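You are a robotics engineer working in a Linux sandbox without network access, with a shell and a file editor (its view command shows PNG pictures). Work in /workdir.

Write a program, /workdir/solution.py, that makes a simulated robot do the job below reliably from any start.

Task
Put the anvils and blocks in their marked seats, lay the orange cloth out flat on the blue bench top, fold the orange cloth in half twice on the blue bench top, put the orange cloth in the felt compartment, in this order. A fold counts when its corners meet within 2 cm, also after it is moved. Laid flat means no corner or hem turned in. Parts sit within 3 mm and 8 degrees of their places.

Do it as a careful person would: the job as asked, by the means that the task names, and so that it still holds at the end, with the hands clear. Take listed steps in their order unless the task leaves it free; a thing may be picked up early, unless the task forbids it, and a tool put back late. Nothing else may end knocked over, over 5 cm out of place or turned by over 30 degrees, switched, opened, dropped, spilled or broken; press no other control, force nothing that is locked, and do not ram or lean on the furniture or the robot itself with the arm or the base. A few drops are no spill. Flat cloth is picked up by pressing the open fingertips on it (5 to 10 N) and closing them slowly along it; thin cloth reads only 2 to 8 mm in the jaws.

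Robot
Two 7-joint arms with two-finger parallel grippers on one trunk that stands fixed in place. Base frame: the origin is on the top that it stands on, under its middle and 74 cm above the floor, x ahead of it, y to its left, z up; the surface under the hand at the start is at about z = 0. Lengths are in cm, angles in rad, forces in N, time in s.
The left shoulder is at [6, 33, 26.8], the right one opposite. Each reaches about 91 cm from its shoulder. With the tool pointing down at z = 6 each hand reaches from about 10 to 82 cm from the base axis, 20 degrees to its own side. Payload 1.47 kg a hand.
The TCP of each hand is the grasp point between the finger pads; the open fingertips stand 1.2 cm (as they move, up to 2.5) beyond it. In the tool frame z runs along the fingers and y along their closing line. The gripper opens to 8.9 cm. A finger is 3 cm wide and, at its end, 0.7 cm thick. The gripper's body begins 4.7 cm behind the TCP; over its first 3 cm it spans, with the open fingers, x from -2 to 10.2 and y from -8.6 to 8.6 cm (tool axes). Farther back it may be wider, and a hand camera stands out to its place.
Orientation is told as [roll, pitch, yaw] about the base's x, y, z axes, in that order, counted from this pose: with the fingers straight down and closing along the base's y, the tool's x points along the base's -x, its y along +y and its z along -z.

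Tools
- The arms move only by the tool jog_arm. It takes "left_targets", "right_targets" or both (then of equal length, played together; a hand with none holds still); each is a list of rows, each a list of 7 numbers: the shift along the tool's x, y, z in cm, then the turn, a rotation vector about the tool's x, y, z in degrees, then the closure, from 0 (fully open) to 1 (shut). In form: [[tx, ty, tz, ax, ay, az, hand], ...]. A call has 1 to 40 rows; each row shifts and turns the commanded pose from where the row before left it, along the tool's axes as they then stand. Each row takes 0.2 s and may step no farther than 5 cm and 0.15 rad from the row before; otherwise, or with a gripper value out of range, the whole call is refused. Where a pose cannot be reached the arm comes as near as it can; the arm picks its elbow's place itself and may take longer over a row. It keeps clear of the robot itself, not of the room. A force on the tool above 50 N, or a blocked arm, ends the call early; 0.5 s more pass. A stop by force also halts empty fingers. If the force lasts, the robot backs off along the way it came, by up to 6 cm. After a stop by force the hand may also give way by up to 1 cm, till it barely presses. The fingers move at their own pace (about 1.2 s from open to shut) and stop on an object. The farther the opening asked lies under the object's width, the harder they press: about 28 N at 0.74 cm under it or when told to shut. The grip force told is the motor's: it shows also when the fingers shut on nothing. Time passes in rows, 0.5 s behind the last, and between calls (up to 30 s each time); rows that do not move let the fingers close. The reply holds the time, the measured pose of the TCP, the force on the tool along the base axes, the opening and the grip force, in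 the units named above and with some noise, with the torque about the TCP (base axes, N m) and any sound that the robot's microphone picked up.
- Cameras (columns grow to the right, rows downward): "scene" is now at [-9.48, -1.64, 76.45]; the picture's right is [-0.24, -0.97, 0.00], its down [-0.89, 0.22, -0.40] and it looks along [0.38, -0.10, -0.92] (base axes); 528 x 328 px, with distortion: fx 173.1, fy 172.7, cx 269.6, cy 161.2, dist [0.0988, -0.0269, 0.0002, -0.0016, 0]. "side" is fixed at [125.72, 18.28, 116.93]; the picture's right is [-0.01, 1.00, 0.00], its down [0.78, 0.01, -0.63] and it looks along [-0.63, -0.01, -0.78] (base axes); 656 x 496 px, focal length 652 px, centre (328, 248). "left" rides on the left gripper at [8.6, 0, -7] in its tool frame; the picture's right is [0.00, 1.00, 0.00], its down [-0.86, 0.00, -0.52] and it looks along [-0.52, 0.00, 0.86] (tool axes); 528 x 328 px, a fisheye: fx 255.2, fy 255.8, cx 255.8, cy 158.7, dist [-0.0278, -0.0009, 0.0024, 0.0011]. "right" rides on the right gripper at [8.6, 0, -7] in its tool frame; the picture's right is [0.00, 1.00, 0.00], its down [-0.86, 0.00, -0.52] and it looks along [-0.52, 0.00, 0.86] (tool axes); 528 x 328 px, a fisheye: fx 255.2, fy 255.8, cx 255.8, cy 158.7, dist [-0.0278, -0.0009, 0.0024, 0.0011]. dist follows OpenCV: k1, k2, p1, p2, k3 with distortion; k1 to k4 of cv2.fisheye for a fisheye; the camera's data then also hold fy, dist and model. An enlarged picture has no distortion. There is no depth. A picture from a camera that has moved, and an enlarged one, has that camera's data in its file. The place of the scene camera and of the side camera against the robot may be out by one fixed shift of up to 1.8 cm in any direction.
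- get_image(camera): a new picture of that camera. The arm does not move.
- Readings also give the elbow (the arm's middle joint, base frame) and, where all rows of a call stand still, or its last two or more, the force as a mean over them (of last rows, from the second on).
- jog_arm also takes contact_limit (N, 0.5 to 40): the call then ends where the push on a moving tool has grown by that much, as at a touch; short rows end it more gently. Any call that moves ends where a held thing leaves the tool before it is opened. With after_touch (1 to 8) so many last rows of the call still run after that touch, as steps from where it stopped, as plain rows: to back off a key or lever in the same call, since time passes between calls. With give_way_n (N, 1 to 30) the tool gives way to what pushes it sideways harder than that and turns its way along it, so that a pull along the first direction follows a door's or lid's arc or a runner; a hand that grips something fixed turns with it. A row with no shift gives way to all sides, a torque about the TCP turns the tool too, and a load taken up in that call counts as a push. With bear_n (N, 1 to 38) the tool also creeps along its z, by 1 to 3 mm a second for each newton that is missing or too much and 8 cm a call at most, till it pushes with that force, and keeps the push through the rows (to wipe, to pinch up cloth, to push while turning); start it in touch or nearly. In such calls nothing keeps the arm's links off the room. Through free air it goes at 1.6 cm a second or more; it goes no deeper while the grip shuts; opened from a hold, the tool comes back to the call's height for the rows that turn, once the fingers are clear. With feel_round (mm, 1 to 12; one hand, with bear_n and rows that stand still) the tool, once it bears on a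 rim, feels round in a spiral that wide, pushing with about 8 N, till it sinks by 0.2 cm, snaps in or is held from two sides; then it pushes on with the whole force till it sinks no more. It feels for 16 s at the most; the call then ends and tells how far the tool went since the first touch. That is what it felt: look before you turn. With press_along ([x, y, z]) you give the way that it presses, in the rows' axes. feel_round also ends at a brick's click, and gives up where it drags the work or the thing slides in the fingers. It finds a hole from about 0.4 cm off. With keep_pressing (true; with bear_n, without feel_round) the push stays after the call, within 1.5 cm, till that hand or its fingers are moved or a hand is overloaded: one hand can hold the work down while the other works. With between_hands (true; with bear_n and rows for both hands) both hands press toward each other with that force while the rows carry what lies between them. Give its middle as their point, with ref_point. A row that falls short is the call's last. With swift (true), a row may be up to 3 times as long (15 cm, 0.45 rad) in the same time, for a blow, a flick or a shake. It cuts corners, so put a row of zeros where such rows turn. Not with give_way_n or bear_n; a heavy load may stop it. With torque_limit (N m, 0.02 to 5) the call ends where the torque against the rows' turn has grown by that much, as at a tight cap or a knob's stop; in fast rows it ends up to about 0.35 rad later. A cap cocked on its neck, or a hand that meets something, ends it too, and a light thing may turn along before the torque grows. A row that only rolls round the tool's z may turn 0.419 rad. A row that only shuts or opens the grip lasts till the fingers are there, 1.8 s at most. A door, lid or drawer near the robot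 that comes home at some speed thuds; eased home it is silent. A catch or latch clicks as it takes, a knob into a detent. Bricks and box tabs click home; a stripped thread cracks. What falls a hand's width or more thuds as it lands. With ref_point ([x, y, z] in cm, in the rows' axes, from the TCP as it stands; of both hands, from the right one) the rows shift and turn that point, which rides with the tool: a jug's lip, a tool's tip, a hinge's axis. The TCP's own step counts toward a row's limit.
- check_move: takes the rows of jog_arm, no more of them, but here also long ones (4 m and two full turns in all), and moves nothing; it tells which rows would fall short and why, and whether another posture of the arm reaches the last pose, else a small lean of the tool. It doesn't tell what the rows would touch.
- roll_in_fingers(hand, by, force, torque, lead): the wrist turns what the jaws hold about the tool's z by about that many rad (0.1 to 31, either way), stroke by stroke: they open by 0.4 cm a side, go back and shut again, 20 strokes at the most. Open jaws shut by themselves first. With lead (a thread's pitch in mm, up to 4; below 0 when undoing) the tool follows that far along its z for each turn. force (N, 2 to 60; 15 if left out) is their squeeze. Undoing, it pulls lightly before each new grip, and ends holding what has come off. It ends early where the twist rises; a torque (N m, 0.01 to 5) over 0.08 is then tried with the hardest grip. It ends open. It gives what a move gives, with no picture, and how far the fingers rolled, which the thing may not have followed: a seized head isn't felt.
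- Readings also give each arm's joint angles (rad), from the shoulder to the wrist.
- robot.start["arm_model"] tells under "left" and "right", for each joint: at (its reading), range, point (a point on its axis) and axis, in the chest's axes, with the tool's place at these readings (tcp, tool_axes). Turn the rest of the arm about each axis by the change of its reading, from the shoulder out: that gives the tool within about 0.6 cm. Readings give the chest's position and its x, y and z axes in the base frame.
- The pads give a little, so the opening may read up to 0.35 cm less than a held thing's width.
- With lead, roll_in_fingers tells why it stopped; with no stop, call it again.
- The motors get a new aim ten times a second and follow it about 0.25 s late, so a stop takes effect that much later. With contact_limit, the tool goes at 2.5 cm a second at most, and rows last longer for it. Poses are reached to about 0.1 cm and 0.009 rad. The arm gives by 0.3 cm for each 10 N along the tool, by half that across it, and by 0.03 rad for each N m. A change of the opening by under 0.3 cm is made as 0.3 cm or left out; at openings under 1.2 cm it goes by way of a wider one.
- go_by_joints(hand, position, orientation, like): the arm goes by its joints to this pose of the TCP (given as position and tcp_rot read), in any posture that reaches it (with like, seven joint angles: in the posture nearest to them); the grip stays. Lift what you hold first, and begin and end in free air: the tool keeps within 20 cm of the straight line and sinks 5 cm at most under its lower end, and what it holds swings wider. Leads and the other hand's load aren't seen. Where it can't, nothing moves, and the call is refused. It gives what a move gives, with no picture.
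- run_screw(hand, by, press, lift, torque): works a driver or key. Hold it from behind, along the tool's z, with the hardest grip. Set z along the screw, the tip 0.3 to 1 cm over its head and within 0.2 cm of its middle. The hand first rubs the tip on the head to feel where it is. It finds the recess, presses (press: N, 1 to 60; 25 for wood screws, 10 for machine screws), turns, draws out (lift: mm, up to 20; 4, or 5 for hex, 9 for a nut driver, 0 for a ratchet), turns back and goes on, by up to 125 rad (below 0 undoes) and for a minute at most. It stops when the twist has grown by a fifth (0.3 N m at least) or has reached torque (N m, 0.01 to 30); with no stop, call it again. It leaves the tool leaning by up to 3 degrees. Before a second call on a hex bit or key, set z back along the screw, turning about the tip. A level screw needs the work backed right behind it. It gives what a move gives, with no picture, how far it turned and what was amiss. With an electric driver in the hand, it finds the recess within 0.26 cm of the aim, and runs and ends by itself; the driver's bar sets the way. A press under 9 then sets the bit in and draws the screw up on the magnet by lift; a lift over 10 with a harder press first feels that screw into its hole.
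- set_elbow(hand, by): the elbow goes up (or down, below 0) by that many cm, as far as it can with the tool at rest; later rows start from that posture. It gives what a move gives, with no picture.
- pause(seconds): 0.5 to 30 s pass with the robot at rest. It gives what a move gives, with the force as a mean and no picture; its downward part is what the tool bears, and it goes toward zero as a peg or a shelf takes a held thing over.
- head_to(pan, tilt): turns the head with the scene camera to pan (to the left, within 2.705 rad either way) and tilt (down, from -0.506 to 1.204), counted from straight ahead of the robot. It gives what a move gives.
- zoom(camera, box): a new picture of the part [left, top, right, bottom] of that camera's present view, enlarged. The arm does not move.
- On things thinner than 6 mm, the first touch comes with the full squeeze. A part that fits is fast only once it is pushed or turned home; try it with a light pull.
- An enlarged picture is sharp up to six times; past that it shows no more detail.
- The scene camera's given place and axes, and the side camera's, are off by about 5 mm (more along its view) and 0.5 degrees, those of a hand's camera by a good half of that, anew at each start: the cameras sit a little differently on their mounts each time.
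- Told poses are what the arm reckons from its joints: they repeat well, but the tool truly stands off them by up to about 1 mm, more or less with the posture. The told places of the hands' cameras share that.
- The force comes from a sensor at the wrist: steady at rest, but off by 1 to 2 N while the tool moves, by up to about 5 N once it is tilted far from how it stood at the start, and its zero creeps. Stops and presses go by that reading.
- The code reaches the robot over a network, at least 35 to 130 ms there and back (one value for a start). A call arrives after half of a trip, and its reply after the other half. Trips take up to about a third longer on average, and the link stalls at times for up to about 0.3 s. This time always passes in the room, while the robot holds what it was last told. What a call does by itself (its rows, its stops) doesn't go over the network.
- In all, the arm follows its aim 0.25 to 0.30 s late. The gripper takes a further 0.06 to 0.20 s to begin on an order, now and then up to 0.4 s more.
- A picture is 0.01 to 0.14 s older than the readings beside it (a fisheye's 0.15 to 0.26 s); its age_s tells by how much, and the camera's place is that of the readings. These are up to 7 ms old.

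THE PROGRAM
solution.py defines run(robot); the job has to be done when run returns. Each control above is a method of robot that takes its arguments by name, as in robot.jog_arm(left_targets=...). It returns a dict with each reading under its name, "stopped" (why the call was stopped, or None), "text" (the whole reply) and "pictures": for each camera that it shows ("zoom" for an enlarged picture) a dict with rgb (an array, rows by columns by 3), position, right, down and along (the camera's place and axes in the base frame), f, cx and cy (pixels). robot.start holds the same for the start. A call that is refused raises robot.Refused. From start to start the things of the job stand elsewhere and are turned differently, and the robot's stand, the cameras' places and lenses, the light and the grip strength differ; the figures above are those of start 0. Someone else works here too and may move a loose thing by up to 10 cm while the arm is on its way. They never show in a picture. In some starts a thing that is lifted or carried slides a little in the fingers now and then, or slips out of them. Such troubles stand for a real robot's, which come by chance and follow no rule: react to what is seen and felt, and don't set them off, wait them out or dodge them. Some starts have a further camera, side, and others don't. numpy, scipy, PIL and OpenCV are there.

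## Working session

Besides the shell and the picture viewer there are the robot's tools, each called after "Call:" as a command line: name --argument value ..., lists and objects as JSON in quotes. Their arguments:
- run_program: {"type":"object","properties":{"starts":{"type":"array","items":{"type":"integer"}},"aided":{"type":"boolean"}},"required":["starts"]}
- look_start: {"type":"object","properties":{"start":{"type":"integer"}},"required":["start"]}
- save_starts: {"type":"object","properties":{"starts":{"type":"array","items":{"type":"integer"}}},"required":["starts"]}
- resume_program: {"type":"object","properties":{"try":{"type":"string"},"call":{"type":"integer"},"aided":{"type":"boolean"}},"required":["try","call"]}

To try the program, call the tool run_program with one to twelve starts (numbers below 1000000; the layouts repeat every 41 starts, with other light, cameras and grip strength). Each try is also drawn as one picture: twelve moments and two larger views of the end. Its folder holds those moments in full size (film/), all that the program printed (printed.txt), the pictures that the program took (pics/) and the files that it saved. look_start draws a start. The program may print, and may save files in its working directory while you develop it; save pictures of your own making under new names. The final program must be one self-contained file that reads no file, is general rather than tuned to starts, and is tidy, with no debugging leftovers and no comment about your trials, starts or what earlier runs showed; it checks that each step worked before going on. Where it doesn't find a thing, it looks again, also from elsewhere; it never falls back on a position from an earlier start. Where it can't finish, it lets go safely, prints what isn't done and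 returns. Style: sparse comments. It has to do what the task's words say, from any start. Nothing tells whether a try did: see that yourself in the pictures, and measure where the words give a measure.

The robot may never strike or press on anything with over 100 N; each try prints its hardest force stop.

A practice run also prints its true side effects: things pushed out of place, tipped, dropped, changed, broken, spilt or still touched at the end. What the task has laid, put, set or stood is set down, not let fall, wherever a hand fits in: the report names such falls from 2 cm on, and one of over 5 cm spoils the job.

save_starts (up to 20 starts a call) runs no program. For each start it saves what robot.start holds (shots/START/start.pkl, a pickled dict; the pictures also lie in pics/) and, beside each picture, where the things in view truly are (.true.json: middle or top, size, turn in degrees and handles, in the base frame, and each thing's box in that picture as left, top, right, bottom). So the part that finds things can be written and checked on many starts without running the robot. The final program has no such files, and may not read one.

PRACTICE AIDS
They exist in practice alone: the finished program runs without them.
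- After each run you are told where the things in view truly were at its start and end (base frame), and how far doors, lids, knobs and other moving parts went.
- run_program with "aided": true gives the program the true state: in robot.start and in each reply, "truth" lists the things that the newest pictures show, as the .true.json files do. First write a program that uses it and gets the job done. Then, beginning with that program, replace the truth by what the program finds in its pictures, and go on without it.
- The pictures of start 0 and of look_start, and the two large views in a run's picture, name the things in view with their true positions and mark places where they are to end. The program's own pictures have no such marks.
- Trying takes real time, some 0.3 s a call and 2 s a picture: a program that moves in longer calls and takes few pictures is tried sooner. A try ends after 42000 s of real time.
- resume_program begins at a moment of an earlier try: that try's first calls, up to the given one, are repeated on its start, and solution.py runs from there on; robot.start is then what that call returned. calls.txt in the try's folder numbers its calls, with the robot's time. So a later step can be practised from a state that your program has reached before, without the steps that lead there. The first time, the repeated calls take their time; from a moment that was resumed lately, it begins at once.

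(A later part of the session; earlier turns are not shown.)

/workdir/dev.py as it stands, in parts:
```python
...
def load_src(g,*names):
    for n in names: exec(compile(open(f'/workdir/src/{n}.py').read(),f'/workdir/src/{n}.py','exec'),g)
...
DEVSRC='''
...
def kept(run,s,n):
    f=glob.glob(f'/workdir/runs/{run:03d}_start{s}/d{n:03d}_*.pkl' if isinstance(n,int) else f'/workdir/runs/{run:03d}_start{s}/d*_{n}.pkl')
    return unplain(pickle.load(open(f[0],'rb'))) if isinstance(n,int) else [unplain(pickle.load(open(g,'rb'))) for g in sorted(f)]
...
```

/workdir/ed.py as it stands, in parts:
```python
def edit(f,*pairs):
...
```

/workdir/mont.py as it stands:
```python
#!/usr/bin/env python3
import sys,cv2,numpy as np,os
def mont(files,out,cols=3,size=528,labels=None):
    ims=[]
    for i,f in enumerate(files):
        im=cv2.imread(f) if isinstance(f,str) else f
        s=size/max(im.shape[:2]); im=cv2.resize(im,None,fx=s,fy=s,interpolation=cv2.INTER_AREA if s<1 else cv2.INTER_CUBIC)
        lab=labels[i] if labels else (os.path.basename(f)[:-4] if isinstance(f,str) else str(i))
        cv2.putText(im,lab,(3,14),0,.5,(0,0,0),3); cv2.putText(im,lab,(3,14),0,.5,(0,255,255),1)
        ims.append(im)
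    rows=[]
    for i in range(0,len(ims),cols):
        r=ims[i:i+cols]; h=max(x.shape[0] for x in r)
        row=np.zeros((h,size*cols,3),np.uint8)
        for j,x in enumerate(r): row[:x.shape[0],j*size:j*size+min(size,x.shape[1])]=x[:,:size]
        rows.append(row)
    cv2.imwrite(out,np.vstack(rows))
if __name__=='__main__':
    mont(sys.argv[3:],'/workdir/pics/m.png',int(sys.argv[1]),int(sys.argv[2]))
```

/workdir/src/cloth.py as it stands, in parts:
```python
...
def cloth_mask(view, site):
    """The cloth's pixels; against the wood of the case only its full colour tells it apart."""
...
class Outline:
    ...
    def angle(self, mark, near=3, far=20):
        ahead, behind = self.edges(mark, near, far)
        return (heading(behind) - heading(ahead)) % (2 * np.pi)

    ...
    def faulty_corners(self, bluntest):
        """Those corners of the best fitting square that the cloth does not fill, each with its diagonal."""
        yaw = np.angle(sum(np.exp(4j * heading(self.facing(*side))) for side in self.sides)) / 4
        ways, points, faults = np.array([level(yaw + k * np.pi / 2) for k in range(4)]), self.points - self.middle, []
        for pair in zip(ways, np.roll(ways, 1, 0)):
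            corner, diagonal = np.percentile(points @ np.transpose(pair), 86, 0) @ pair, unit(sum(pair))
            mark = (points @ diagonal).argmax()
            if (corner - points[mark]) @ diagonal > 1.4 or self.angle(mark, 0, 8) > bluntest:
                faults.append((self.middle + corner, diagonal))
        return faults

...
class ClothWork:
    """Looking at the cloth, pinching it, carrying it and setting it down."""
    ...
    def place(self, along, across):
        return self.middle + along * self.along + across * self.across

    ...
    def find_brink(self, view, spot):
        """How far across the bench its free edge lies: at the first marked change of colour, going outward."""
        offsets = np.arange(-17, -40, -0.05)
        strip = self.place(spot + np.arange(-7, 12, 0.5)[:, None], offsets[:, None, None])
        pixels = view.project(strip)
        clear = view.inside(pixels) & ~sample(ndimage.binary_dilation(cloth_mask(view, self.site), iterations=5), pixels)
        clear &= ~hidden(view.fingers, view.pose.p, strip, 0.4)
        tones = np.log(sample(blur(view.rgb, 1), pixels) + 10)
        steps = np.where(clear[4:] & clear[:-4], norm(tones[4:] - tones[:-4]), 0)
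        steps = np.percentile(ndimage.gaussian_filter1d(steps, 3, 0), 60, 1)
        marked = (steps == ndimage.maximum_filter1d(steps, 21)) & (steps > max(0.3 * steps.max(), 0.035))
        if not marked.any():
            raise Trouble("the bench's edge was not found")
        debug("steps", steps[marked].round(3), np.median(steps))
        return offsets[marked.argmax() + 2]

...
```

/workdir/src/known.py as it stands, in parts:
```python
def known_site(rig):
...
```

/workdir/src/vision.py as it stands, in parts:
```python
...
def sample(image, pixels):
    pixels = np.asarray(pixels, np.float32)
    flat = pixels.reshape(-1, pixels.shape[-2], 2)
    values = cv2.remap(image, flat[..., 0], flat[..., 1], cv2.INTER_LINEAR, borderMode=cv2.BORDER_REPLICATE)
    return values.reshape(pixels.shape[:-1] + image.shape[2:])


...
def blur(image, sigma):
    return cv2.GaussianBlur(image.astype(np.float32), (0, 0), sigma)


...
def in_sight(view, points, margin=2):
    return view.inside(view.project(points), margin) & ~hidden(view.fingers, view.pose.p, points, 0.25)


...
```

```bash
cd /workdir/src; cat spread.py devhooks.py run_cloth.py run_parts.py known.py; cat ../mock.py ../t17.py ../bx.sh
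```

```text
class Spreading(ClothWork):
    """Opens the cloth out by hanging it up and drawing it out on the bench, again and again."""

    def __init__(self, site):
        super().__init__(site)
        self.trail, self.held = None, []

    def trust(self, outline, mark):
        """How likely a mark is at one of the cloth's own corners; the one that hung lowest always is."""
        odds = outline.neatness(mark) - 0.5
        if self.trail is not None:
            odds += 2.5 * np.exp(((outline.at(mark) - outline.points) @ self.trail).min() / 4)
        former = [0.75 * trust for place, trust in self.held if mark == min(outline.marks, key=lambda m: norm(outline.at(m) - place))]
        return max([1 / (1 + np.exp(-odds))] + former)

    def was_held(self, outline, marks):
        return len(self.held) == 2 and all(norm(outline.at(marks) - place).min() < 7 for place, _ in self.held)

    def single_holds(self, outline, marks):
        """Pinches for the left hand: at those of the marks that look most like corners, else anywhere on the cloth."""
        spots = []
        for trust, mark in sorted(((self.trust(outline, m), m) for m in marks), reverse=True):
            inward = unit(outline.edges(mark).sum(0))
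            spots.append((trust, outline.at(mark) + inward * 5.8, -inward))
        inner = [p for p in Plan(outline.middle, 15, 2.5).points.reshape(-1, 3) if outline.depth(p) > 2]
        for point in sorted(inner, key=outline.depth, reverse=True):
            spots += [(0, at_height(point, z), way) for z in (0, FELT[2]) for way in (self.along, self.across)]
        for (trust, mouth, outward), camera in product(spots, (1, -1)):
            if outline.depth(mouth) > 1:
                hold = Hold(self.rig, {"left": (mouth, outward)}, [camera], GAPE)
                hold.trusts = {"left": trust}
                debug("note", hold, "D", trust, self.site.case.inv()(mouth))
                yield hold.lay(self.place(15, 16), self.way(48), 36, 43)

    def corner_pinch(self, outline, mark, leaving, chord, sense, depth):
        """The pinch next to a mark on the edge that leaves it."""
        along = level(heading(chord) + np.clip(wrap(heading(leaving) - heading(chord)), -0.6, 0.6))
        inward = np.cross(UP, along) * sense
        for shift in np.arange(FINGER_IN - 0.2, 7, 0.5):
            mouth = outline.at(mark) + along * shift + inward * depth
            if outline.depth(mouth) > 0.4:
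                break
        return mouth, -inward

    def edge_holds(self, outline, first, last, gape):
        """The ways to take the outline's stretch between two marks by its ends."""
        chord = outline.at(last) - outline.at(first)
        pinches = [self.corner_pinch(outline, first, outline.edges(first)[0], chord, 1, gape + ON_HEM),
                   self.corner_pinch(outline, last, outline.edges(last)[1], -chord, -1, gape + ON_HEM)]
        for order, cameras in product((1, -1), ((1, 1), (-1, 1), (1, -1))):
            hold = Hold(self.rig, dict(zip(HANDS, pinches[::order])), cameras, gape)
            hold.trusts = {h: self.trust(outline, mark) for h, mark in zip(HANDS, (first, last)[::order])}
            yield hold

    def over_brink(self, hold, outward, drop, end):
        """Plan to hang the cloth beside the bench and to draw it up over the edge, which wipes its lower hem straight."""
        hold.descent = [hold.at(self.place(0, self.brink + by), z, outward) for by, z in ((-5, drop), (-5, drop - 8), (4, 0.7 * drop - 5))] + end
        return hold.hang(hold.at(self.place(0, self.brink - 2), drop + 4, outward))

    def on_bench(self, hold):
        forward, overhang = -hold.side * self.across, max(hold.span + 2 * FINGER_IN - CLOTH_SIDE, 0)
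        drop = np.hypot(CLOTH_SIDE - hold.depth, CLOTH_SIDE - hold.span)
        return hold.lay(self.place(overhang / 2, 1) + 14 * forward, forward, drop, 35)

    def rough_holds(self, outline):
        """Two-handed holds on a cloth that is still doubled, those first that are most likely on one hem."""
        trust, edges = {m: self.trust(outline, m) for m in outline.marks}, []
        for a, b in product(outline.marks, repeat=2):
            length, way = outline.length(a, b), len(outline.stretch(a, b)) * outline.STEP
            if 17 < length < CLOTH_SIDE + 2 and way < min(1.5 * length, CLOTH_SIDE + 9) and max(trust[a], trust[b]) > 0.4:
                whole = np.exp(-((CLOTH_SIDE - length) / 7) ** 2 - outline.waviness(a, b) / 3)
                if not self.was_held(outline, (a, b)):
                    edges.append((trust[a] + trust[b] + max(trust[a], trust[b]) + 1.2 * whole, a, b))
        for merit, a, b in sorted(edges, reverse=True):
            if merit > max(edges)[0] - 0.9:
                for hold in self.edge_holds(outline, a, b, 4.0):
                    hold.neat = min(outline.neatness(a), outline.neatness(b)) > 0.3 and outline.length(a, b) > CLOTH_SIDE - 2.5
                    edge = hold.neat and hold.side < 0
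                    debug("note", hold, "R" + "-+"[int(hold.side < 0)] + "e" * int(edge), merit, hold.trusts, self.site.case.inv()(outline.at([a, b]))[:, :2].ravel(), hold.span, max(edges)[0])
                    yield self.ironed(hold) if edge else self.on_bench(hold)

    def ironed(self, hold):
        outward = -hold.side * self.across
        return self.over_brink(hold, outward, CLOTH_SIDE - hold.depth, [hold.at(self.place(0, v), z, outward) for v, z in ((5, 4), (12, 2.5))])

    def hem_holds(self, outline, tries):
        """Holds on a hem of a cloth that lies nearly open. Taking the hem next to the case turns it a quarter round each time."""
        options = []
        for side in outline.sides:
            neatness = min(outline.neatness(side[0]), outline.neatness(side[1]), 1)
            merit = neatness - 0.6 * max(abs(outline.length(*side) - CLOTH_SIDE) - 1.4, 0) - 0.8 * outline.facing(*side) @ self.along
            for hold in self.edge_holds(outline, *side, GAPE):
                hold.neat = True
                options.append((max(merit, -1) + 0.01 * merit - (0.3 * hold.side + 0.9 * self.was_held(outline, side)) * tries, hold))
        for merit, hold in sorted(options, key=lambda option: -option[0]):
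            if hold.side < 0:
                debug("note", hold, "He", merit, np.degrees(hold.station[3] - heading(self.along)), hold.span)
                yield self.ironed(hold)
            debug("note", hold, "H" + "-+"[int(hold.side < 0)], merit, np.degrees(hold.station[3] - heading(self.along)), hold.span)
            yield self.on_bench(hold)

    def tighten(self, hold):
        """Draw the hands apart until the cloth is taut between them or a whole hem long."""
        rig, full = self.rig, CLOTH_SIDE - 2 * FINGER_IN
        if len(hold.pinching) == 2 and hold.span < full - 0.6:
            hold.span = full
            taut = not self.follow(hold, [hold.station], contact_limit=3.5)
            tips = [rig.pose(h)([0, 0, tip_reach(0)]) for h in HANDS]
            hold.span = norm(tips[0] - tips[1]) - 0.5 * taut
            debug("tightened", taut, hold.span, {h: (rig.force(h), rig.width(h)) for h in HANDS})

    def lay_out(self, hold):
        debug("ACT", *hold.note)
        self.pinch(hold)
        self.trail, self.held = None, []
        single = max(self.rig.width(h) for h in hold.hands) < 2.5 * LAYER
        self.carry(hold, hold.rise[:-1])
        self.tighten(hold)
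        self.carry(hold, hold.rise[-1:] + hold.descent)
        if hold.neat and single:
            self.land(hold)
            self.unpinch(hold, hold.gape + 1)
        else:
            self.follow(hold, glide([hold.station, hold.at(hold.station[:3] - 0.6 * level(hold.station[3]), 1.3)]))
            self.let_go()
        self.trail = unit(at_height(hold.rise[-1] - hold.station, 0))
        self.held = [(hold.mouth(h, hold.station) - 3 * self.trail, trust) for h, trust in hold.trusts.items()]
        self.last_seen = hold.station[:3] + (12 if len(hold.hands) == 1 else 9) * self.trail

    def smooth(self, corner, outward, inset=4.0, force=4):
        """Open the jaws on the cloth just inside a corner, so that one fingertip wipes it flat."""
        pinch = corner - inset * outward, outward
        hold = self.first_feasible(Hold(self.rig, {"left": pinch}, [camera], 8.4, sweep=0) for camera in (1, -1))
        if hold:
            debug("ACT", "i", self.site.case.inv()(corner))
            self.press_on(hold, 0)
            lifts = np.outer([0] * 14 + [0.6, 2, 4], UP)
            self.knead(hold, np.r_[0, np.linspace(1.2, hold.gape, 11), [hold.gape] * 5], force, {"left": lifts})

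    def spread(self, usable):
        """Lay the cloth out until it is flat and usable gives a hold on it."""
        doubled, opened, stuck, smoothed = 0, 0, 0, False
        for _ in range(36):
            outline, bluntest = self.look(), np.pi if smoothed else 2.1
            hold = outline.is_flat(bluntest) and usable(outline)
            if hold:
                return hold
            faults = outline.faulty_corners(bluntest)
            smoothed = outline.share > 0.92 and 0 < len(faults) < 3 and not smoothed
            if not smoothed:
                if outline.share > 0.76:
                    opened += 1
                    hold = opened <= 6 and self.first_feasible(self.hem_holds(outline, opened))
                elif outline.share > 0.3 or self.held:
                    doubled += 1
                    hold = doubled <= 5 and self.first_feasible(self.rough_holds(outline))
                if not hold:
                    stuck = stuck % 2 + (doubled > 2 and outline.share < 0.5)
                    doubled, opened, hold = 0, 0, self.first_feasible(self.single_holds(outline, outline.marks if stuck < 2 else []))
                if not hold:
                    raise Trouble("the cloth is out of reach")
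            try:
                if hold:
                    self.lay_out(hold)
                else:
                    for fault in faults:
                        self.smooth(*fault)
            except Trouble as trouble:
                debug("TROUBLE", str(trouble))
                self.let_go()
        raise Trouble("the cloth would not lie flat")


import pickle, time, traceback
np.set_printoptions(precision=2, suppress=True, linewidth=250)
DEV = dict(t0=time.time(), n=0, rig=None, limit=1500, log=open("log.txt", "w"))
TN = {'flat anvil': 'flat anvil', 'vee anvil': 'vee anvil', 'steel block': 'steel hardness block', 'brass block': 'brass hardness block'}


def plain(x):
    if isinstance(x, View):
        return dict(kind="view", rgb=x.rgb, told=plain(x.told), pose=plain(x.pose), f=x.f, centre=x.centre, lens=x.lens,
                    fingers=[(s.half, plain(s.pose), s.round) for s in x.fingers])
    if isinstance(x, Pose):
        return dict(kind="pose", p=x.p, R=x.R)
    if isinstance(x, dict):
        return {k: plain(v) for k, v in x.items()}
    if isinstance(x, (list, tuple)):
        return [plain(v) for v in x]
    return x


def truth(name):
    for t in DEV["rig"].state.get("truth") or []:
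        if t["name"] == TN.get(name, name):
            return t


def keep(tag, **items):
    DEV["n"] += 1
    rig = DEV["rig"]
    items.update(truth=rig.state.get("truth"), tools={h: rig.pose(h) for h in HANDS})
    pickle.dump(plain(items), open(f"d{DEV['n']:03d}_{tag.replace(' ', '_')}.pkl", "wb"))
    return f"#{DEV['n']}"


def debug(tag, *a):
    if tag == "note":
        a[0].note = a[1:]
        return
    if tag == "open corner":
        job, corner, outward = a
        rig = job.rig
        debug("hand", dict(keep=1, view=rig.close_up("right", corner, 6)), cloth_truth(job), fold_error(15))
        return
    if tag == "found":
        job, views = a
        a = [keep(tag, views=views, parts=job.parts, case=job.site.case)]
        a += [(n[:3], job.site.case.inv()(p.p), round(np.degrees(tilt_of(p.R)))) for n, p in job.parts.items()]
    elif tag == "peek":
        a = [keep(tag, view=peek(a[0], a[1])), *a[2:], cloth_truth(a[0])]
    elif len(a) == 5 and isinstance(a[1], View):
        name, view, before, after, agreement = a
        t = truth(name)
        a = [keep(tag, name=name, view=view, before=before, after=after), name, "shift", after.p - before.p,
             "turn", np.degrees(rotvec(after.R @ before.R.T)), agreement]
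        if t and tag != "seat row":
            a += ["seen-true", after.p - t["centre"], "tilt", np.degrees(tilt_of(after.R)), t["tilt"], "yaw", t["yaw"]]
    elif a and isinstance(a[0], dict) and a[0].pop("keep", 0):
        a = [keep(tag, **a[0]), *a[1:]]
    sim = DEV["rig"].state.get("time", 0) if DEV["rig"] else 0
    text = " ".join(f"{x:.2f}" if isinstance(x, float) else str(x) for x in a).replace("array", "").replace("\n", " | ")
    print(f"[{sim:.0f} {time.time() - DEV['t0']:.0f}] {tag}: {text}", file=DEV["log"], flush=True)
    if time.time() - DEV["t0"] > DEV["limit"]:
        DEV["limit"] = 1e9
        raise OutOfTime()


class OutOfTime(BaseException):
    pass


def start_number(robot):
    return {(36.9, 28.0, 36.0): 0, (38.7, 25.4, 28.2): 1, (41.9, 19.7, 29.9): 2, (44.3, 29.9, 25.5): 3, (35.0, 30.2, 35.0): 4, (42.1, 32.0, 29.1): 5, (32.9, 21.2, 36.1): 6, (42.1, 33.0, 25.8): 7, (38.8, 25.3, 30.4): 8, (47.7, 39.8, 27.7): 9, (37.1, 27.6, 36.2): 10, (39.1, 24.6, 32.8): 11, (39.8, 23.7, 29.6): 12, (37.8, 26.8, 30.9): 13, (50.3, 32.8, 28.1): 14, (44.3, 29.8, 31.8): 15, (39.1, 24.7, 28.7): 16, (37.3, 27.4, 30.6): 17, (37.9, 26.5, 32.2): 18, (42.1, 32.8, 27.7): 19, (51.4, 42.1, 31.3): 20, (43.1, 35.1, 28.6): 21, (42.6, 18.0, 28.6): 22, (39.9, 33.6, 29.7): 23, (41.9, 27.6, 28.2): 24, (39.2, 30.9, 27.6): 25, (36.4, 28.4, 31.4): 26, (41.1, 34.0, 28.0): 27, (49.8, 37.1, 35.6): 28, (50.0, 35.0, 30.5): 29}.get(tuple(round(float(x), 1) for x in robot.start["left_position"]), -1)


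def cloth_truth(job):
    t = truth("orange cloth")
    return t and (np.round(job.site.case.inv()(t["own_corners"]), 1).tolist(), t["top_z"], t.get("lies_open"))


def fold_error(length):
    t = truth("orange cloth")
    if not t:
        return None
    c = np.array(t["own_corners"])
    d = norm(c[:, None] - c)
    return "ERR", round(float(d.max() if length < 20 else min(max(d[0, 1], d[2, 3]), max(d[0, 3], d[1, 2]))), 2)


def peek(job, point):
    rig = job.rig
    camera = "side" if "side" in rig.robot.start["pictures"] else "scene"
    wide = View(rig.robot.start["pictures"][camera])
    point = at_height(point, point[2] * 0.55)
    half = wide.f[0] * 21 / norm(point - wide.pose.p)
    m = np.clip(wide.project(point), half, wide.size - 1 - half)
    reply = rig.note(rig.robot.zoom(camera=camera, box=np.round([*(m - half), *(m + half)]).astype(int).tolist()))
    return View(reply["pictures"]["zoom"])


def run(robot):
    rig = DEV["rig"] = Rig(robot)
    DEV["limit"] = 4300
    n = start_number(robot)
    V.update(bias=(0.2, 0.5)[n % 2])
    debug("variant", n, V)
    try:
        site = Site(rig)
        job = Folding(site)
        for _ in range(3):
            job.run()
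            debug("ACT", "DONE")
    except (Exception, OutOfTime):
        debug("CRASH", traceback.format_exc()[-700:])


def run(robot):
    rig = DEV["rig"] = Rig(robot)
    try:
        Seating(Site(rig)).run()
        rig.park("right")
    except (Exception, OutOfTime):
        debug("CRASH", traceback.format_exc())
        print("crash")


def known_site(rig):
    site = Site.__new__(Site)
    site.rig, site.case = rig, Pose([27.66, -1.33, 0], turn(UP * np.radians(45.23)))
    rig.mount["left"] = Pose([-0.05, 0.02, -0.25], turn(np.radians([0.05, -0.08, -0.02])))
    b = site.bench = Bench.__new__(Bench)
    b.plan = Plan(site.case.p, 85, .5)
    q = site.case.inv()(b.plan.points)
    b.map = clearance((abs(q[..., 0] - 15.1) < 60) & (abs(q[..., 1] - 9.1) < 35.5), .5)
    return site


"""dry run of the cloth code: kinematics only, scripted outlines"""
import os,pickle,sys
os.makedirs('/tmp/mock',exist_ok=True); os.chdir('/tmp/mock')
exec(compile(open('/workdir/solution.py').read(),'/workdir/solution.py','exec'))
CASEP=Pose([27.635,-1.495,0],turn(UP*np.pi/4))
SCRIPT=[[(30,-8),(45,-6),(48,8),(34,8)],[(26,-8),(48,-4),(50,18),(27,21)],[(17,17),(33,-8),(50,16)],[(18,-13),(48,-13),(47,14),(44,16),(18,17.5)],[(18,-13),(47,-13),(49.2,-10.8),(49.2,18.2),(18,18.2)],[(16.8,-5.8),(47.5,-5.8),(47.5,9.5),(16.8,9.5)],[(18,-5),(33,-5),(33,10),(18,10)],[(-7.5,-4.5),(7.5,-4.5),(7.5,10.5),(-7.5,10.5)]]
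class Mock:
    class Refused(Exception): pass
    def __init__(s):
        s.start=pickle.load(open('/workdir/shots/%s/start.pkl'%(sys.argv[1] if len(sys.argv)>1 else 0),'rb')); s.s=dict(s.start); s.stage=0; s.closed=False; s.r=Rig(s)
    def jog_arm(s,left_targets=None,right_targets=None,**o):
        for h,rows in (('left',left_targets),('right',right_targets)):
            if rows is None: continue
            assert 1<=len(rows)<=40
            s.r.state=s.s; P=s.r.pose(h)
            for r in rows:
                assert norm(np.array(r[:3]))<=5 and norm(np.radians(r[3:6]))<=(.15 if norm(np.array(r[:5]))>1e-6 else .419) and 0<=r[6]<=1,r
                P=P@Pose(r[:3],turn(np.radians(r[3:6])))
                w=s.r.wrist_turn(h,P)
            s.s[h+'_position']=P.p.tolist(); s.s[h+'_tcp_rot']=Rotation.from_matrix(P.R@TOOL_DOWN).as_euler('xyz').tolist()
            s.s[h+'_width']=max([.2,.2,.2,.2,.2,.42,.8,.8][min(s.stage,7)],(1-r[6])*8.9); s.s[h+'_joint angles']=[0]*6+[w*SIDE[h]]
            s.low=min(getattr(s,'low',9),min((1-r[6])*8.9 for r in rows)); s.s[h+'_ft_force']=[0,0,max(0,(tip_reach(s.s[h+'_width'])-P.p[2]+.1)/.03)]
            n=len(rows)
        c=rows[-1][6]==1 if rows else left_targets[-1][6]==1
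        if s.stage>8: raise OutOfTime()
        s.closed=c; s.s['time']+=n*.2+.7
        s.s.update(stopped=None,text=''); return dict(s.s)
    def check_move(s,**k): return dict(text='every row is in reach')
    def get_image(s,camera):
        s.r.state=s.s; P=s.r.pose(camera); p=dict(s.start['pictures'][camera])
        R=P.R@np.array([[0,1,0],[-.856,0,-.517],[-.517,0,.856]]).T
        p.update(position=P(CAMERA_AT),right=R[:,0],down=R[:,1],along=R[:,2]); return dict(pictures={camera:p})
    def zoom(s,camera,box):
        p=s.get_image(camera)['pictures'][camera]; k=528/(box[2]-box[0])*.9
        p.update(model=None,f=p['f']*k,fy=p['f']*k,cx=(p['cx']-(box[0]+box[2])/2)*k+264,cy=(p['cy']-(box[1]+box[3])/2)*k+264,rgb=np.full((528,528,3),(90,120,170),np.uint8))
        q=View(p).project(CASEP([(u,v,0) for u,v in SCRIPT[min(s.stage,7)]]))
        cv2.fillPoly(p['rgb'],[np.clip(q,-5e3,5e3).astype(np.int32)],(220,130,30)); return dict(pictures=dict(zoom=p))
def fake_site(self,rig):
    self.rig=rig; self.case=CASEP; self.views=[]; b=self.bench=Bench.__new__(Bench); b.plan=Plan(CASEP.p,85,.5)
    q=CASEP.inv()(b.plan.points); b.map=clearance((abs(q[...,0]-15.1)<60)&(abs(q[...,1]-9.1)<35.5),.5)
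Site.__init__=fake_site
Seating.__init__=lambda *a:None; Seating.run=lambda *a:None
Folding.free_corner=lambda s,h,g,*a:(g,0)
peek=lambda *a:None
_sl=Folding.slide
def sl(self,spot,layers,shift,spin=0.0):
    _sl(self,spot,layers,shift,spin); k=min(self.rig.robot.stage,7)
    P=CASEP([(u,v,0) for u,v in SCRIPT[k]]); P=(P-spot)@turn(UP*spin).T+spot+shift
    SCRIPT[k]=[tuple(p[:2]) for p in CASEP.inv()(P)]
Folding.slide=sl
_db=debug
def debug(tag,*a):
    _db(tag,*a); r=DEV['rig'].robot
    if tag=='pinched' or tag=='clasped' and r.stage==6: r.stage+=1
    if tag=='ACT' and a[0]=='i': SCRIPT[4]=[(18,-13),(49.2,-13),(49.2,18.2),(18,18.2)]
    if tag=='ACT' and a[0]=='DONE': SCRIPT[7]=SCRIPT[7]
run(Mock())
print(*[l[:900 if 'CRASH' in l else 150] for l in open('log.txt') if ' jog:' not in l and 'peek' not in l and 'ed: {' not in l and 'down:' not in l and ' no:' not in l and 'hand:' not in l and 'closed' not in l and 'slid' not in l][-int(os.environ.get('N',70)):],sep='')
from dev import *
load_src(globals(),"base","shapes","vision","survey","cloth"); exec(DEVSRC)
exec(open('src/known.py').read())
class R: mount={}
S=[]
def debug(t,*a): S.append(a)
for f in sorted(glob.glob('runs/025_start*')+glob.glob('runs/031_start*')):
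    run,s=int(f[5:8]),int(f.split('start')[1]); out=[];st=[];bg=[]
    for g in sorted(glob.glob(f+'/d*_look.pkl')):
        d=kept(run,s,int(g.split('/d')[-1][:3])); v=d['view']
        j=ClothWork.__new__(ClothWork); j.site=site=known_site(R) if not out else site; site.case=d['case']
        j.along,j.across=site.case.R[:,0],site.case.R[:,1]; j.middle=site.case([33.5+{12:5,22:10}.get(s,0),0,0])
        if not in_sight(v,np.array([j.place(-5,-29),j.place(5,-29)])).all(): continue
        try: out.append(j.find_brink(v,-3)); st.append(S[-1][0][0]); bg.append(S[-1][1])
        except Trouble: out.append(0)
    if out: print(run,s,len(out),'%.2f %.2f step %.2f bg %.3f yaw %.2f'%(min(out),max(out),min(st),max(bg),np.degrees(heading(j.along))))
#!/bin/bash
cd /workdir; cat src/known.py src/$1.py > src/_x.py; ./build.sh _x
```

```bash
cd /workdir/src; cat survey.py; sed -n 1,75p vision.py
```

```text
class Plan:
    """A square grid over the bench, as seen from above."""

    def __init__(self, middle, half, cell):
        self.corner, self.cell = np.asarray(middle[:2], float) - half, cell
        xy = self.corner + pixel_grid([int(2 * half / cell) + 1] * 2) * cell
        self.points = np.dstack([xy, np.zeros(xy.shape[:2])])

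    def cells(self, points):
        return (np.asarray(points)[..., :2] - self.corner) / self.cell

    def places(self, cells):
        return np.insert(self.corner + np.asarray(cells, float) * self.cell, 2, 0, -1)

    def paint(self, view, image, z=0.0):
        """The image laid on the level z, and which cells it covers."""
        points = self.points + UP * z
        seen = in_sight(view, points)
        return sample(image.astype(np.float32), view.project(points)) * seen, seen


def clearance(mask, cell):
    """How far each cell lies inside the mask; negative outside it."""
    return np.float32(ndimage.distance_transform_edt(mask) - ndimage.distance_transform_edt(~mask)) * cell


def is_orange(rgb):
    hue, saturation, value = colours(rgb)
    return ((hue < 42) | (hue > 345)) & (saturation > 0.3) & (value > 0.06)


class Bench:
    """The blue top as far as the views show it, with the case and the cloth on it but without the robot's feet."""

    def __init__(self, views, case):
        self.plan = plan = Plan(case.p, 85, 0.5)
        top, seen = 0, 0
        for view in views:
            hue, saturation, _ = colours(view.rgb)
            blue = (hue > 185) & (hue < 245) & (saturation > 0.11)
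            painted, covered = plan.paint(view, blue | (is_orange(view.rgb) & (saturation > 0.45)))
            weight = (view.f[0] / norm(plan.points - view.pose.p)) ** 2
            top, seen = top + painted * weight, seen + covered * weight
        board = BOARD.placed(case).distance(plan.points) < 2.5
        pieces = ndimage.label(ndimage.binary_opening((top > 0.5 * seen) | board, iterations=2))[0]
        top = pieces == np.bincount(pieces[board]).argmax()
        self.map = clearance(clearance(top, plan.cell) > -4, plan.cell) - 4

    def depth(self, points):
        return sample(self.map, self.plan.cells(points))


def part_evidence(view, case, bench):
    """The pixels that are grey, black or yellow, unlike the bench, the wood and the felt."""
    hue, saturation, value = colours(view.rgb)
    red, green, blue = np.moveaxis(blur(view.rgb, 0.8) + 6, -1, 0)
    warmth = (red - blue) / (red + blue)
    pixels = pixel_grid(view.size)
    on_top = case.inv()(view.on_level(pixels, CASE_TOP))
    label = (np.abs(on_top[..., 1] - LABELS[0, 1]) < 0.65) & (np.abs(on_top[..., 0]) < 10.2)
    ground = view.on_level(pixels, 0)
    on_bench = bench.depth(ground) > 0.5
    if on_bench.mean() < 0.02:
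        return np.zeros(view.rgb.shape, np.float32)
    cool, light = min(np.percentile(warmth[on_bench], 20), -0.12), np.median(value[on_bench])
    plain = green < 1.08 * np.maximum(red, blue)
    dark = plain & (value < 0.55 * light) & (np.abs(warmth) < 0.13)
    grey = plain & ~dark & (warmth > 0.4 * cool) & (warmth < 0.09)
    gold = np.minimum(red, green) - blue
    wood = (BOARD.placed(case).distance(ground) < 0.1) & (hue > 25) & (hue < 65)
    yellow = (hue > 34) & (hue < 70) & (gold > (1.4 * np.percentile(gold[wood], 80) if wood.sum() > 3000 else 60))
    fair = ~label & ~hidden([*view.fingers, *ROBOT_FEET], view.pose.p, ground[::2, ::2], 0.2).repeat(2, 0).repeat(2, 1)
    return np.dstack([grey * np.where(on_bench, 1, 0.3), dark, yellow]).astype(np.float32) * fair[..., None]


def edge_responses(view, middle, scale, half):
    """A patch round middle at scale pixels per cm: its axes, and how strongly edges of 8 directions show in it."""
    sight = unit(middle - view.pose.p)
    right = unit(np.cross(view.pose.R[:, 1], sight))
    axes = np.array([right, np.cross(sight, right)])
    places = middle + (pixel_grid([2 * half + 1] * 2) - half) @ axes / scale
    shrink = view.f[0] / norm(middle - view.pose.p) / scale
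    tone = sample(np.sqrt(blur(view.rgb, max(0.6, 0.5 * shrink)) + 8), view.project(places))
    gx, gy = (cv2.Scharr(tone, -1, *d) / 32 for d in ((1, 0), (0, 1)))
    xx, yy, xy = (gx * gx).sum(-1), (gy * gy).sum(-1), (gx * gy).sum(-1)
    strength, angle = np.sqrt(xx + yy), 0.5 * np.arctan2(2 * xy, xx - yy)
    across = np.dstack([np.cos(angle), np.sin(angle)]) * 1.5
    beside = [sample(strength, pixel_grid(strength.shape) + s * across) for s in (1, -1)]
    crest = np.clip((strength - 0.5 * (beside[0] + beside[1])) / 0.25, 0, 1) * (strength > np.maximum(*beside))
    maps = np.array([blur(cv2.dilate(np.float32(crest * np.cos(angle - k * np.pi / 8) ** 10), np.ones((2, 2))), 0.8)
                     for k in range(8)])
    return axes, (maps - 0.7 * blur(maps.mean(0), 3)) * in_sight(view, places)


def search_poses(views, shape, rotations, middle, span, screens, keep):
    """The best poses, among these rotations and shifts of up to span from middle."""
    scale = 8.0
    reach = int(span * 1.8 * scale)
    half = reach + int(3.4 * scale)
    steps = np.arange(-span, span + 0.01, 0.16)
    shifts = np.stack(np.meshgrid(steps, steps, steps), -1).reshape(-1, 3)
    shifts = shifts[np.min([s.distance(middle + shifts) for s in screens] + [middle[2] + shifts[:, 2]], 0) > -0.5]
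    patches = []
    for view in views:
        axes, maps = edge_responses(view, middle, scale, half)
        rays = middle + shifts - view.pose.p
        flat = (rays @ axes.T) * (norm(middle - view.pose.p) ** 2 / (rays @ (middle - view.pose.p)))[:, None]
        column, row = np.clip(np.round(flat * scale).astype(int) + reach, 0, 2 * reach).T
        windows = np.lib.stride_tricks.sliding_window_view(maps, (2 * reach + 1,) * 2, (1, 2))
        patches.append((view.pose.p, axes, windows, row * (2 * reach + 1) + column))
    results = []
    for R in rotations:
        total, count = np.zeros(len(shifts), np.float32), 0
        for eye, axes, windows, index in patches:
            points, tangents = shape.outline((eye - middle) @ R)
            rays = points @ R.T + middle - eye
            flat = (rays @ axes.T) * (norm(middle - eye) ** 2 / (rays @ (middle - eye)))[:, None]
            column, row = (np.round(flat * scale).astype(int) + half - reach).T
            direction = np.round((heading(axes @ R @ tangents.T) + np.pi / 2) * 8 / np.pi).astype(int) % 8
            total += windows[direction, row, column].sum(0).ravel()[index]
            count += len(points) + 25
        total[middle[2] + shifts[:, 2] + (shape.points @ R[2]).min() < -0.4] = -1
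        best = total.argmax()
        results.append((total[best] / count, Pose(middle + shifts[best], R)))
    return [pose for _, pose in sorted(results, key=lambda r: -r[0])[:keep]]


def locate(views, shape, middle, screens):
    """The pose in which a shape lies near middle, whichever way up, and how well the views agree with it."""
    views = [v for v in views if in_sight(v, middle, 10)]
    distinct = []
    for view in sorted(views, key=lambda v: -v.f[0] * in_sight(v, middle + VEE_BODY.points * 1.5).mean() ** 4):
        if all(norm(view.pose.p - other.pose.p) > 3 for other in distinct):
            distinct.append(view)
    if len(distinct) < 2:
        return Pose(middle), 0.0
    if shape is BLOCK:
        rotations = [tilt @ spin for tilt in tilts(11, 34) for spin in spins(20)]
        rotations += [spin @ turn(axis * np.pi / 2) for axis in np.eye(3)[:2] for spin in spins(20)]
        guesses = search_poses(distinct, shape, rotations, middle, 1.9, screens, 12)
    else:
        guesses = search_poses(distinct, VEE_BODY if shape is VEE_ANVIL else shape, tilts(11.25), middle, 1.9, screens, 10)
    if shape is VEE_ANVIL:
        guesses = [search_poses(distinct, shape, [g.R @ spin for spin in spins(14)], g.p, 0.4, screens, 1)[0] for g in guesses]
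        guesses += search_poses(distinct, shape, [t @ spin for t in tilts(11, 12) for spin in spins(14)], middle, 1.9, screens, 4)
    fits = [fit_pose(distinct, shape, guess, screens, (0.3, 0.2, 0.2, 0.12)) for guess in guesses]
    return fit_pose(distinct, shape, max(fits, key=lambda fit: fit[1])[0], screens)


def silhouette(view, shape, pose):
    mask = np.zeros(view.rgb.shape[:2], np.uint8)
    corners = cv2.convexHull(np.clip(view.project(pose(shape.points * 1.1)), -3e3, 3e3).astype(np.int32))
    return cv2.fillConvexPoly(mask, corners, 1) > 0


def right_way_round(views, pose):
    """Of the four poses in which a block has the same outline, the one that puts its lettering where it is seen."""
    def lettering(option):
        points = option(np.dstack([*np.meshgrid(np.linspace(-1.15, 1.15, 47), np.linspace(-1.8, -1.1, 15)), np.full((15, 47), 0.9)]))
        patches = [np.log(sample(v.rgb, v.project(points)).mean(-1) + 10) for v in views
                   if in_sight(v, points).all() and unit(v.pose.p - option.p) @ option.R[:, 2] > 0.3]
        return np.mean([np.abs(blur(p, 1) - blur(p, 6)).mean() for p in patches] or 0.028)

    return max((Pose(pose.p, pose.R * signs) for signs in ([1, 1, 1], [-1, -1, 1], [1, -1, -1], [-1, 1, -1])), key=lettering)


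def find_parts(views, case, bench, wanted, known):
    """Poses of the wanted parts: the strongest patch of part-like pixels is explained first, and so on."""
    screens = CASE.placed(case)
    evidence = [part_evidence(view, case, bench) for view in views]
    plan = Plan(case([0, -10, 0]), 36, 0.4)
    on_bench = bench.depth(plan.points) > -0.5
    levels = (1.6, 2.4, 3.2, 4.0, 4.8)
    sights = [[(v.project(plan.points + UP * z), in_sight(v, plan.points + UP * z)) for v in views] for z in levels]
    found = dict(known)
    for _ in range(len(wanted) + 5):
        missing = [name for name in wanted if name not in found]
        if not missing:
            break
        for view, image in zip(views, evidence):
            for name, pose in found.items():
                image[silhouette(view, SHAPES[name], pose)] = 0
        votes = np.array([blur(sum(sample(image, pixels) * seen[..., None] for image, (pixels, seen) in zip(evidence, row))
                               / np.maximum(sum(seen for _, seen in row), 0.6 * len(views))[..., None], 1.8) for row in sights])
        peak = np.unravel_index((votes.sum(-1) * on_bench).argmax(), votes.shape[:3])
        grey, dark, yellow = votes[peak]
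        if grey + dark + yellow < 0.12:
            break
        middle = at_height(plan.points[peak[1:]], np.clip(levels[peak[0]] - 0.5, 2.2, 3.4))
        on_bench &= norm(plan.points - at_height(middle, 0)) > 1.8
        likeness = {"brass block": 2 * yellow - 0.1, "vee anvil": 2 * dark + 0.2 * grey - yellow,
                    "steel block": grey - yellow, "flat anvil": grey + 0.3 * dark - yellow}
        others = screens + [s for name, pose in found.items() for s in SHAPES[name].placed(pose)]
        fits = {}
        for name in sorted(missing, key=lambda n: -likeness[n]):
            if likeness[name] > 0 and not any(fit[1] > SURE for fit in fits.values()):
                fits[name] = locate(views, SHAPES[name], middle, others)
        debug("candidate", case.inv()(middle), votes[peak], {n[:3]: round(float(f[1]), 2) for n, f in fits.items()})
        name = max(fits, key=lambda n: fits[n][1], default=None)
        if name and fits[name][1] > LIKELY:
            found[name] = right_way_round(views, fits[name][0]) if SHAPES[name] is BLOCK else fits[name][0]
    return found


class Site:
    """The case and the bench round it, as the hand cameras have measured them."""

    def __init__(self, rig):
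        self.rig = rig
        self.case = self.spot_case()
        self.views = self.measure("left", self.views_of_case)
        self.bench = Bench(self.views, self.case)

    def spot_case(self):
        rig, spots = self.rig, [np.array([32.0, y, 0]) for y in (0, 25, -15)]
        for pan in (None, -0.7, 0.0, 0.7):
            if pan is not None:
                rig.note(rig.robot.head_to(pan=pan, tilt=1.1))
            felt = find_felt(rig.picture("scene"))
            if felt is not None:
                spots.insert(0, felt)
                break
        rig.park("right")
        for spot in spots:
            for swing in (1.0, 2.2):
                rig.travel("left", camera_pose(spot, 40, heading(spot - rig.shoulder["left"]) + swing, 0.35))
                case = rough_case(rig.close_up("left", spot, 24))
                if case:
                    return case
        raise Trouble("the anvil case was not found")

    def refit(self, hand, views):
        """Take the camera's calibration and the case's place from the views, if they show enough of the case."""
        for guess in (self.case, rough_case(views[0])):
            mount, case, agreement = calibrate(views, guess or self.case)
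            debug("calibrated", hand, mount.p, np.degrees(rotvec(mount.R)), case.p, np.degrees(heading(case.R[:, 0])), agreement)
            if agreement > 0.4:
                self.rig.mount[hand], self.case = mount, case
                return True
            for view in views:
                view.pose = view.told @ self.rig.mount[hand]
        return False

    def measure(self, hand, take_views):
        for turned in (0.0, 0.25, -0.25):
            views = take_views(turned)
            if self.refit(hand, views):
                return views
        raise Trouble(f"the {hand} camera could not be calibrated")

    def views_of_case(self, turned=0.0):
        self.rig.park("right")
        views = []
        for yaw in np.radians([-45, 60, 180]) + heading(self.case.R[:, 0]) + turned:
            self.rig.travel("left", camera_pose(self.case([0, -5, 3]), 34, yaw, 0.42), FULL_OPEN)
            views.append(self.rig.close_up("left", self.case([0, -3, 3]), 17))
        return views

    def views_of_parts(self, turned=0.0, middle=None):
        self.rig.park("left")
        middle = self.case([1, -12, 2]) if middle is None else middle
        views = []
        for yaw, slant in np.radians([(-90, 8), (-175, 32), (-270, 32), (-335, 28)]):
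            yaw += heading(self.case.R[:, 0]) + turned
            self.rig.travel("right", camera_pose(middle - 3 * self.case.R[:, 1] + 4 * level(yaw), 38, yaw, slant), FULL_OPEN)
            views += [self.rig.close_up("right", middle, 25), self.rig.close_up("right", middle - 4 * self.case.R[:, 1], 15)]
        return views


SURE, LIKELY = 0.62, 0.45


def sample(image, pixels):
    pixels = np.asarray(pixels, np.float32)
    flat = pixels.reshape(-1, pixels.shape[-2], 2)
    values = cv2.remap(image, flat[..., 0], flat[..., 1], cv2.INTER_LINEAR, borderMode=cv2.BORDER_REPLICATE)
    return values.reshape(pixels.shape[:-1] + image.shape[2:])


def pixel_grid(size):
    return np.stack(np.meshgrid(np.arange(size[0]), np.arange(size[1])), -1).astype(float)


def blur(image, sigma):
    return cv2.GaussianBlur(image.astype(np.float32), (0, 0), sigma)


def colours(rgb):
    """Hue in degrees, saturation and brightness."""
    return np.moveaxis(cv2.cvtColor(blur(rgb, 0.8) / 255, cv2.COLOR_RGB2HSV), -1, 0)


def blobs(mask):
    contours = cv2.findContours(mask.astype(np.uint8), cv2.RETR_EXTERNAL, cv2.CHAIN_APPROX_NONE)[0]
    return [c[:, 0].astype(float) for c in sorted(contours, key=cv2.contourArea, reverse=True) if len(c) > 7]


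def area(points):
    return cv2.contourArea(np.float32(points[:, :2]))


def box_round(points):
    """Middle, long and short side, and direction of the long side of the least rectangle round level points."""
    middle, sides, angle = cv2.minAreaRect(np.float32(points[:, :2]))
    return at_height(middle, 0), max(sides), min(sides), level(np.radians(angle + (90 if sides[1] > sides[0] else 0)))


def in_sight(view, points, margin=2):
    return view.inside(view.project(points), margin) & ~hidden(view.fingers, view.pose.p, points, 0.25)


def match_edges(view, points, tangents, reach):
    """Search across each model edge for the picture's edge: found or not, where, and the edge's normal."""
    pixels = view.project(points)
    along = unit(view.project(points + 0.01 * tangents) - pixels)
    normals = along[:, ::-1] * [1, -1]
    scale = view.f[0] / norm(points.mean(0) - view.pose.p)
    if view.tone is None:
        view.tone = np.sqrt(blur(view.rgb, 0.7) + 8)
    span = max(2.0, reach * scale)
    steps = np.arange(-np.ceil(span) - 1.5, np.ceil(span) + 2, 0.5)
    probes = pixels[:, None] + steps[:, None] * normals[:, None]
    profile = sum(sample(view.tone, probes + along[:, None] * s * scale) for s in (-0.1, -0.05, 0, 0.05, 0.1)) / 5
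    slope, steps = norm(profile[:, 2:] - profile[:, :-2]), steps[2:-2]
    left, mid, right = slope[:, :-2], slope[:, 1:-1], slope[:, 2:]
    merit = (mid >= left) * (mid > right) * (mid > 0.13) * np.sqrt(mid) * np.exp(-(steps / span) ** 2)
    best = np.arange(len(points)), merit.argmax(1)
    offset = steps[best[1]] + 0.25 * (right - left)[best] / np.maximum((2 * mid - left - right)[best], 1e-6)
    return merit[best] > 0, pixels + offset[:, None] * normals, normals / scale


def edge_pairs(view, shape, pose, reach, screens=()):
    """Model points with the pixels and normals (cm per pixel) that they match, and how many should show."""
    points, tangents = shape.outline(pose.inv()(view.pose.p))
    world = pose(points)
    shown = in_sight(view, world, 4) & ~hidden(screens, view.pose.p, world, -0.1)
    if shown.sum() < 4:
        return np.zeros((0, 3)), np.zeros((0, 2)), np.zeros((0, 2)), 0
    found, pixels, normals = match_edges(view, world[shown], tangents[shown] @ pose.R.T, reach)
    return points[shown][found], pixels[found], normals[found], shown.sum()
```

```bash
cd /workdir; cat ed.py; cat f1.py f2.py; python - <<'E'
from ed import edit
edit('src/cloth.py',
 ("~sample(ndimage.binary_dilation(cloth_mask(view, self.site), iterations=5), pixels)","(sample(blur(cloth_mask(view, self.site), 2), pixels) < 0.01)"),
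 ("each with its diagonal.","each with its diagonal and what is cut off."),
 ("""            if (corner - points[mark]) @ diagonal > 1.4 or self.angle(mark, 0, 8) > bluntest:
                faults.append((self.middle + corner, diagonal))""","""            cut = (corner - points[mark]) @ diagonal
            if cut > 1.4 or self.angle(mark, 0, 8) > bluntest:
                faults.append((self.middle + corner, diagonal, cut))"""))
E
time python t17.py
```

```text
def edit(f,*pairs):
    s=open(f).read()
    for old,new in pairs:
        if isinstance(old,tuple):
            a=s.index(old[0]); old=s[a:s.index(old[1],a)] if old[1] else s[a:]
        assert s.count(old)==1,(old,s.count(old))
        s=s.replace(old,new)
    open(f,'w').write(s)
"""f1.py run starts: fold 1 trace"""
import sys,re,numpy as np,ast
def f(a): return ','.join('%.1f'%x for x in a)
for s in sys.argv[2:]:
    L=[l.split('] ',1)[-1] for l in open(f'runs/{int(sys.argv[1]):03d}_start{s}/log.txt').read().split('\n') if ' jog:' not in l]
    for i,t in enumerate(L):
        if t.startswith('ACT: f1'):
            j=next((k for k in range(i+1,len(L)) if L[k].startswith(('FOLDED','TROUBLE'))),len(L)); rows=L[i:j]
            cs=[k for k,r in enumerate(rows) if r.startswith('corner')]
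            if len(cs)<2: continue
            T=lambda r:np.array(ast.literal_eval(re.search(r'\((\[\[.*?\]\]), ',r)[1]))
            C=T(rows[cs[-1]]); o=np.argsort(C[:,2]); ids=sorted(o[:2],key=lambda i:C[i,0])+sorted(o[2:],key=lambda i:C[i,0])
            print(s,[r[9:25] for r in rows if r.startswith(('pinched','tight'))],'seen',*[r.split()[1]+re.sub(r'\s+',' ',r[r.index('['):r.index('(')]).replace(' 0. ]',']') for r in (rows[cs[-1]],rows[cs[-2]])])
            for r in rows[cs[-1]:]:
                if '([[' in r and not r.startswith('hand'):
                    C=T(r)[ids]; print('   ',r.split()[1],'bottom',f(C[0]),f(C[1]),'top',f(C[2]),f(C[3]))
"""f2.py run starts: corner pairs through the folds. held=near end, free=far end; offsets are top minus bottom"""
import sys,re,numpy as np,ast
np.set_printoptions(precision=1,suppress=True,sign=' ')
def f(a): return ','.join('%.1f'%x for x in a)
for s in sys.argv[2:]:
    L=open(f'runs/{int(sys.argv[1]):03d}_start{s}/log.txt').read().split('\n'); on=False; ids=None
    print('==',s,L[0].split(':',1)[1])
    for l in L:
        m=re.search(r'\((\[\[.*?\]\]), ([\d.]+), ([\d.]+)\)',l); t=l.split('] ',1)[-1]
        if t.startswith('ACT'):
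            on=t.split()[1] in('f1','f2','st','re'); stage=t.split()[1] if t.split()[1]!='re' else stage
            if stage=='f1': ids=None
            if on: print(t)
        if not on: continue
        if m:
            C=np.array(ast.literal_eval(m[1]))
            if ids is None:
                o=np.argsort(C[:,2]); bot=sorted(o[:2],key=lambda i:C[i,0]); top=sorted(o[2:],key=lambda i:C[i,0]); ids=[bot[0],top[0],bot[1],top[1]]
            b,a,d,c=C[ids]; tag=t.split()[0][:4]+t.split()[1]
            if stage=='f1' and not tag.startswith('look'): continue
            if tag.startswith('corn'): print('  ',tag,re.sub(r'\s+',' ',t[t.index('['):t.index('(')]))
            else: print('  ',tag,'near',f(b),'d',f(a-b),'| far',f(d),'d',f(c-d))
        elif t.startswith(('clasped','pinched','tight','TROU')): print('  ',t[:32])
25 10 8 -37.25 -26.85 step 0.11 bg 0.005 yaw 44.91
25 11 10 -38.20 -26.70 step 0.10 bg 0.006 yaw 44.79
25 12 15 -39.55 -26.75 step 0.11 bg 0.006 yaw 45.00
25 13 14 -38.55 -26.90 step 0.10 bg 0.007 yaw 45.16
25 22 11 -37.75 -26.70 step 0.10 bg 0.005 yaw 44.96
25 3 10 -37.80 -26.55 step 0.09 bg 0.004 yaw 45.10
25 4 10 -38.50 -26.55 step 0.11 bg 0.005 yaw 44.80
25 5 13 -26.60 -26.35 step 0.12 bg 0.009 yaw 44.70
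25 6 9 -39.85 -26.50 step 0.08 bg 0.007 yaw 44.82
25 7 11 -26.80 -26.60 step 0.10 bg 0.005 yaw 45.22
25 8 12 -37.20 -26.90 step 0.10 bg 0.005 yaw 45.23
25 9 13 -37.15 -26.80 step 0.12 bg 0.008 yaw 45.15
31 14 8 -37.25 -26.75 step 0.12 bg 0.006 yaw 44.92
31 16 9 -37.15 -26.30 step 0.12 bg 0.005 yaw 44.48
31 17 11 -39.85 -26.35 step 0.10 bg 0.005 yaw 44.80
31 18 13 -37.80 -26.60 step 0.12 bg 0.005 yaw 44.81
31 19 12 -37.15 -26.65 step 0.10 bg 0.005 yaw 44.94
31 20 7 -36.75 -26.75 step 0.10 bg 0.008 yaw 45.19
31 21 10 -36.90 -26.65 step 0.12 bg 0.007 yaw 45.01
31 22 11 -39.15 -26.65 step 0.10 bg 0.008 yaw 44.95
31 23 7 -37.15 -27.00 step 0.11 bg 0.009 yaw 45.39
31 24 8 -37.00 -26.80 step 0.12 bg 0.008 yaw 45.16
31 26 8 -38.30 -26.40 step 0.11 bg 0.005 yaw 44.53
31 27 8 -37.40 -27.00 step 0.09 bg 0.005 yaw 45.39
real	0m56.053s
user	0m54.696s
sys	0m1.336s
```

```bash
cd /workdir; cat > t17b.py <<'E'
from dev import *
load_src(globals(),"base","shapes","vision","survey","cloth"); exec(DEVSRC)
exec(open('src/known.py').read())
class R: mount={}
S=[]
def debug(t,*a): S.append(a)
ims=[]
for f in sorted(glob.glob('runs/031_start1[46]')):
    run,s=int(f[5:8]),int(f.split('start')[1]); out=[];st=[];bg=[]
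    for g in sorted(glob.glob(f+'/d*_look.pkl')):
        d=kept(run,s,int(g.split('/d')[-1][:3])); v=d['view']
        j=ClothWork.__new__(ClothWork); j.site=site=known_site(R) if not out else site; site.case=d['case']
        j.along,j.across=site.case.R[:,0],site.case.R[:,1]; j.middle=site.case([33.5+{12:5,22:10}.get(s,0),0,0])
        if not in_sight(v,np.array([j.place(-5,-29),j.place(5,-29)])).all(): continue
        b=j.find_brink(v,-3); out.append(b); print(g,b,S[-1])
        if b<-30: ims.append(v.rgb)
import PIL.Image as I
I.fromarray(np.hstack(ims[:3])).save('pics/m.png')
E
python t17b.py
```

```text
runs/031_start14/d001_look.pkl -26.85000000000014 (array([0.136], dtype=float32), np.float32(0.0055171545))
runs/031_start14/d004_look.pkl -26.75000000000014 (array([0.125, 0.061], dtype=float32), np.float32(0.005251217))
runs/031_start14/d007_look.pkl -26.80000000000014 (array([0.13 , 0.065], dtype=float32), np.float32(0.005201321))
runs/031_start14/d010_look.pkl -37.15000000000029 (array([0.679], dtype=float32), np.float32(0.005879542))
runs/031_start14/d013_look.pkl -37.250000000000284 (array([0.649], dtype=float32), np.float32(0.005722959))
runs/031_start14/d016_look.pkl -37.15000000000029 (array([0.673], dtype=float32), np.float32(0.0057694605))
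runs/031_start14/d025_look.pkl -26.75000000000014 (array([0.167], dtype=float32), np.float32(0.0047981767))
runs/031_start14/d035_look.pkl -26.75000000000014 (array([0.238], dtype=float32), np.float32(0.0))
runs/031_start16/d001_look.pkl -26.400000000000134 (array([0.131, 0.053], dtype=float32), np.float32(0.004497877))
runs/031_start16/d004_look.pkl -34.60000000000025 (array([0.649], dtype=float32), np.float32(0.0048538055))
runs/031_start16/d005_look.pkl -26.300000000000132 (array([0.118, 0.047], dtype=float32), np.float32(0.004360454))
runs/031_start16/d008_look.pkl -34.55000000000025 (array([0.682], dtype=float32), np.float32(0.004756111))
runs/031_start16/d011_look.pkl -37.100000000000286 (array([0.654], dtype=float32), np.float32(0.0048410995))
runs/031_start16/d014_look.pkl -26.400000000000134 (array([0.139, 0.117], dtype=float32), np.float32(0.0047354866))
runs/031_start16/d017_look.pkl -37.15000000000029 (array([0.634], dtype=float32), np.float32(0.00490251))
runs/031_start16/d026_look.pkl -26.300000000000132 (array([0.145, 0.058], dtype=float32), np.float32(0.0047186473))
runs/031_start16/d036_look.pkl -26.500000000000135 (array([0.14 , 0.195], dtype=float32), np.float32(0.004651754))
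```

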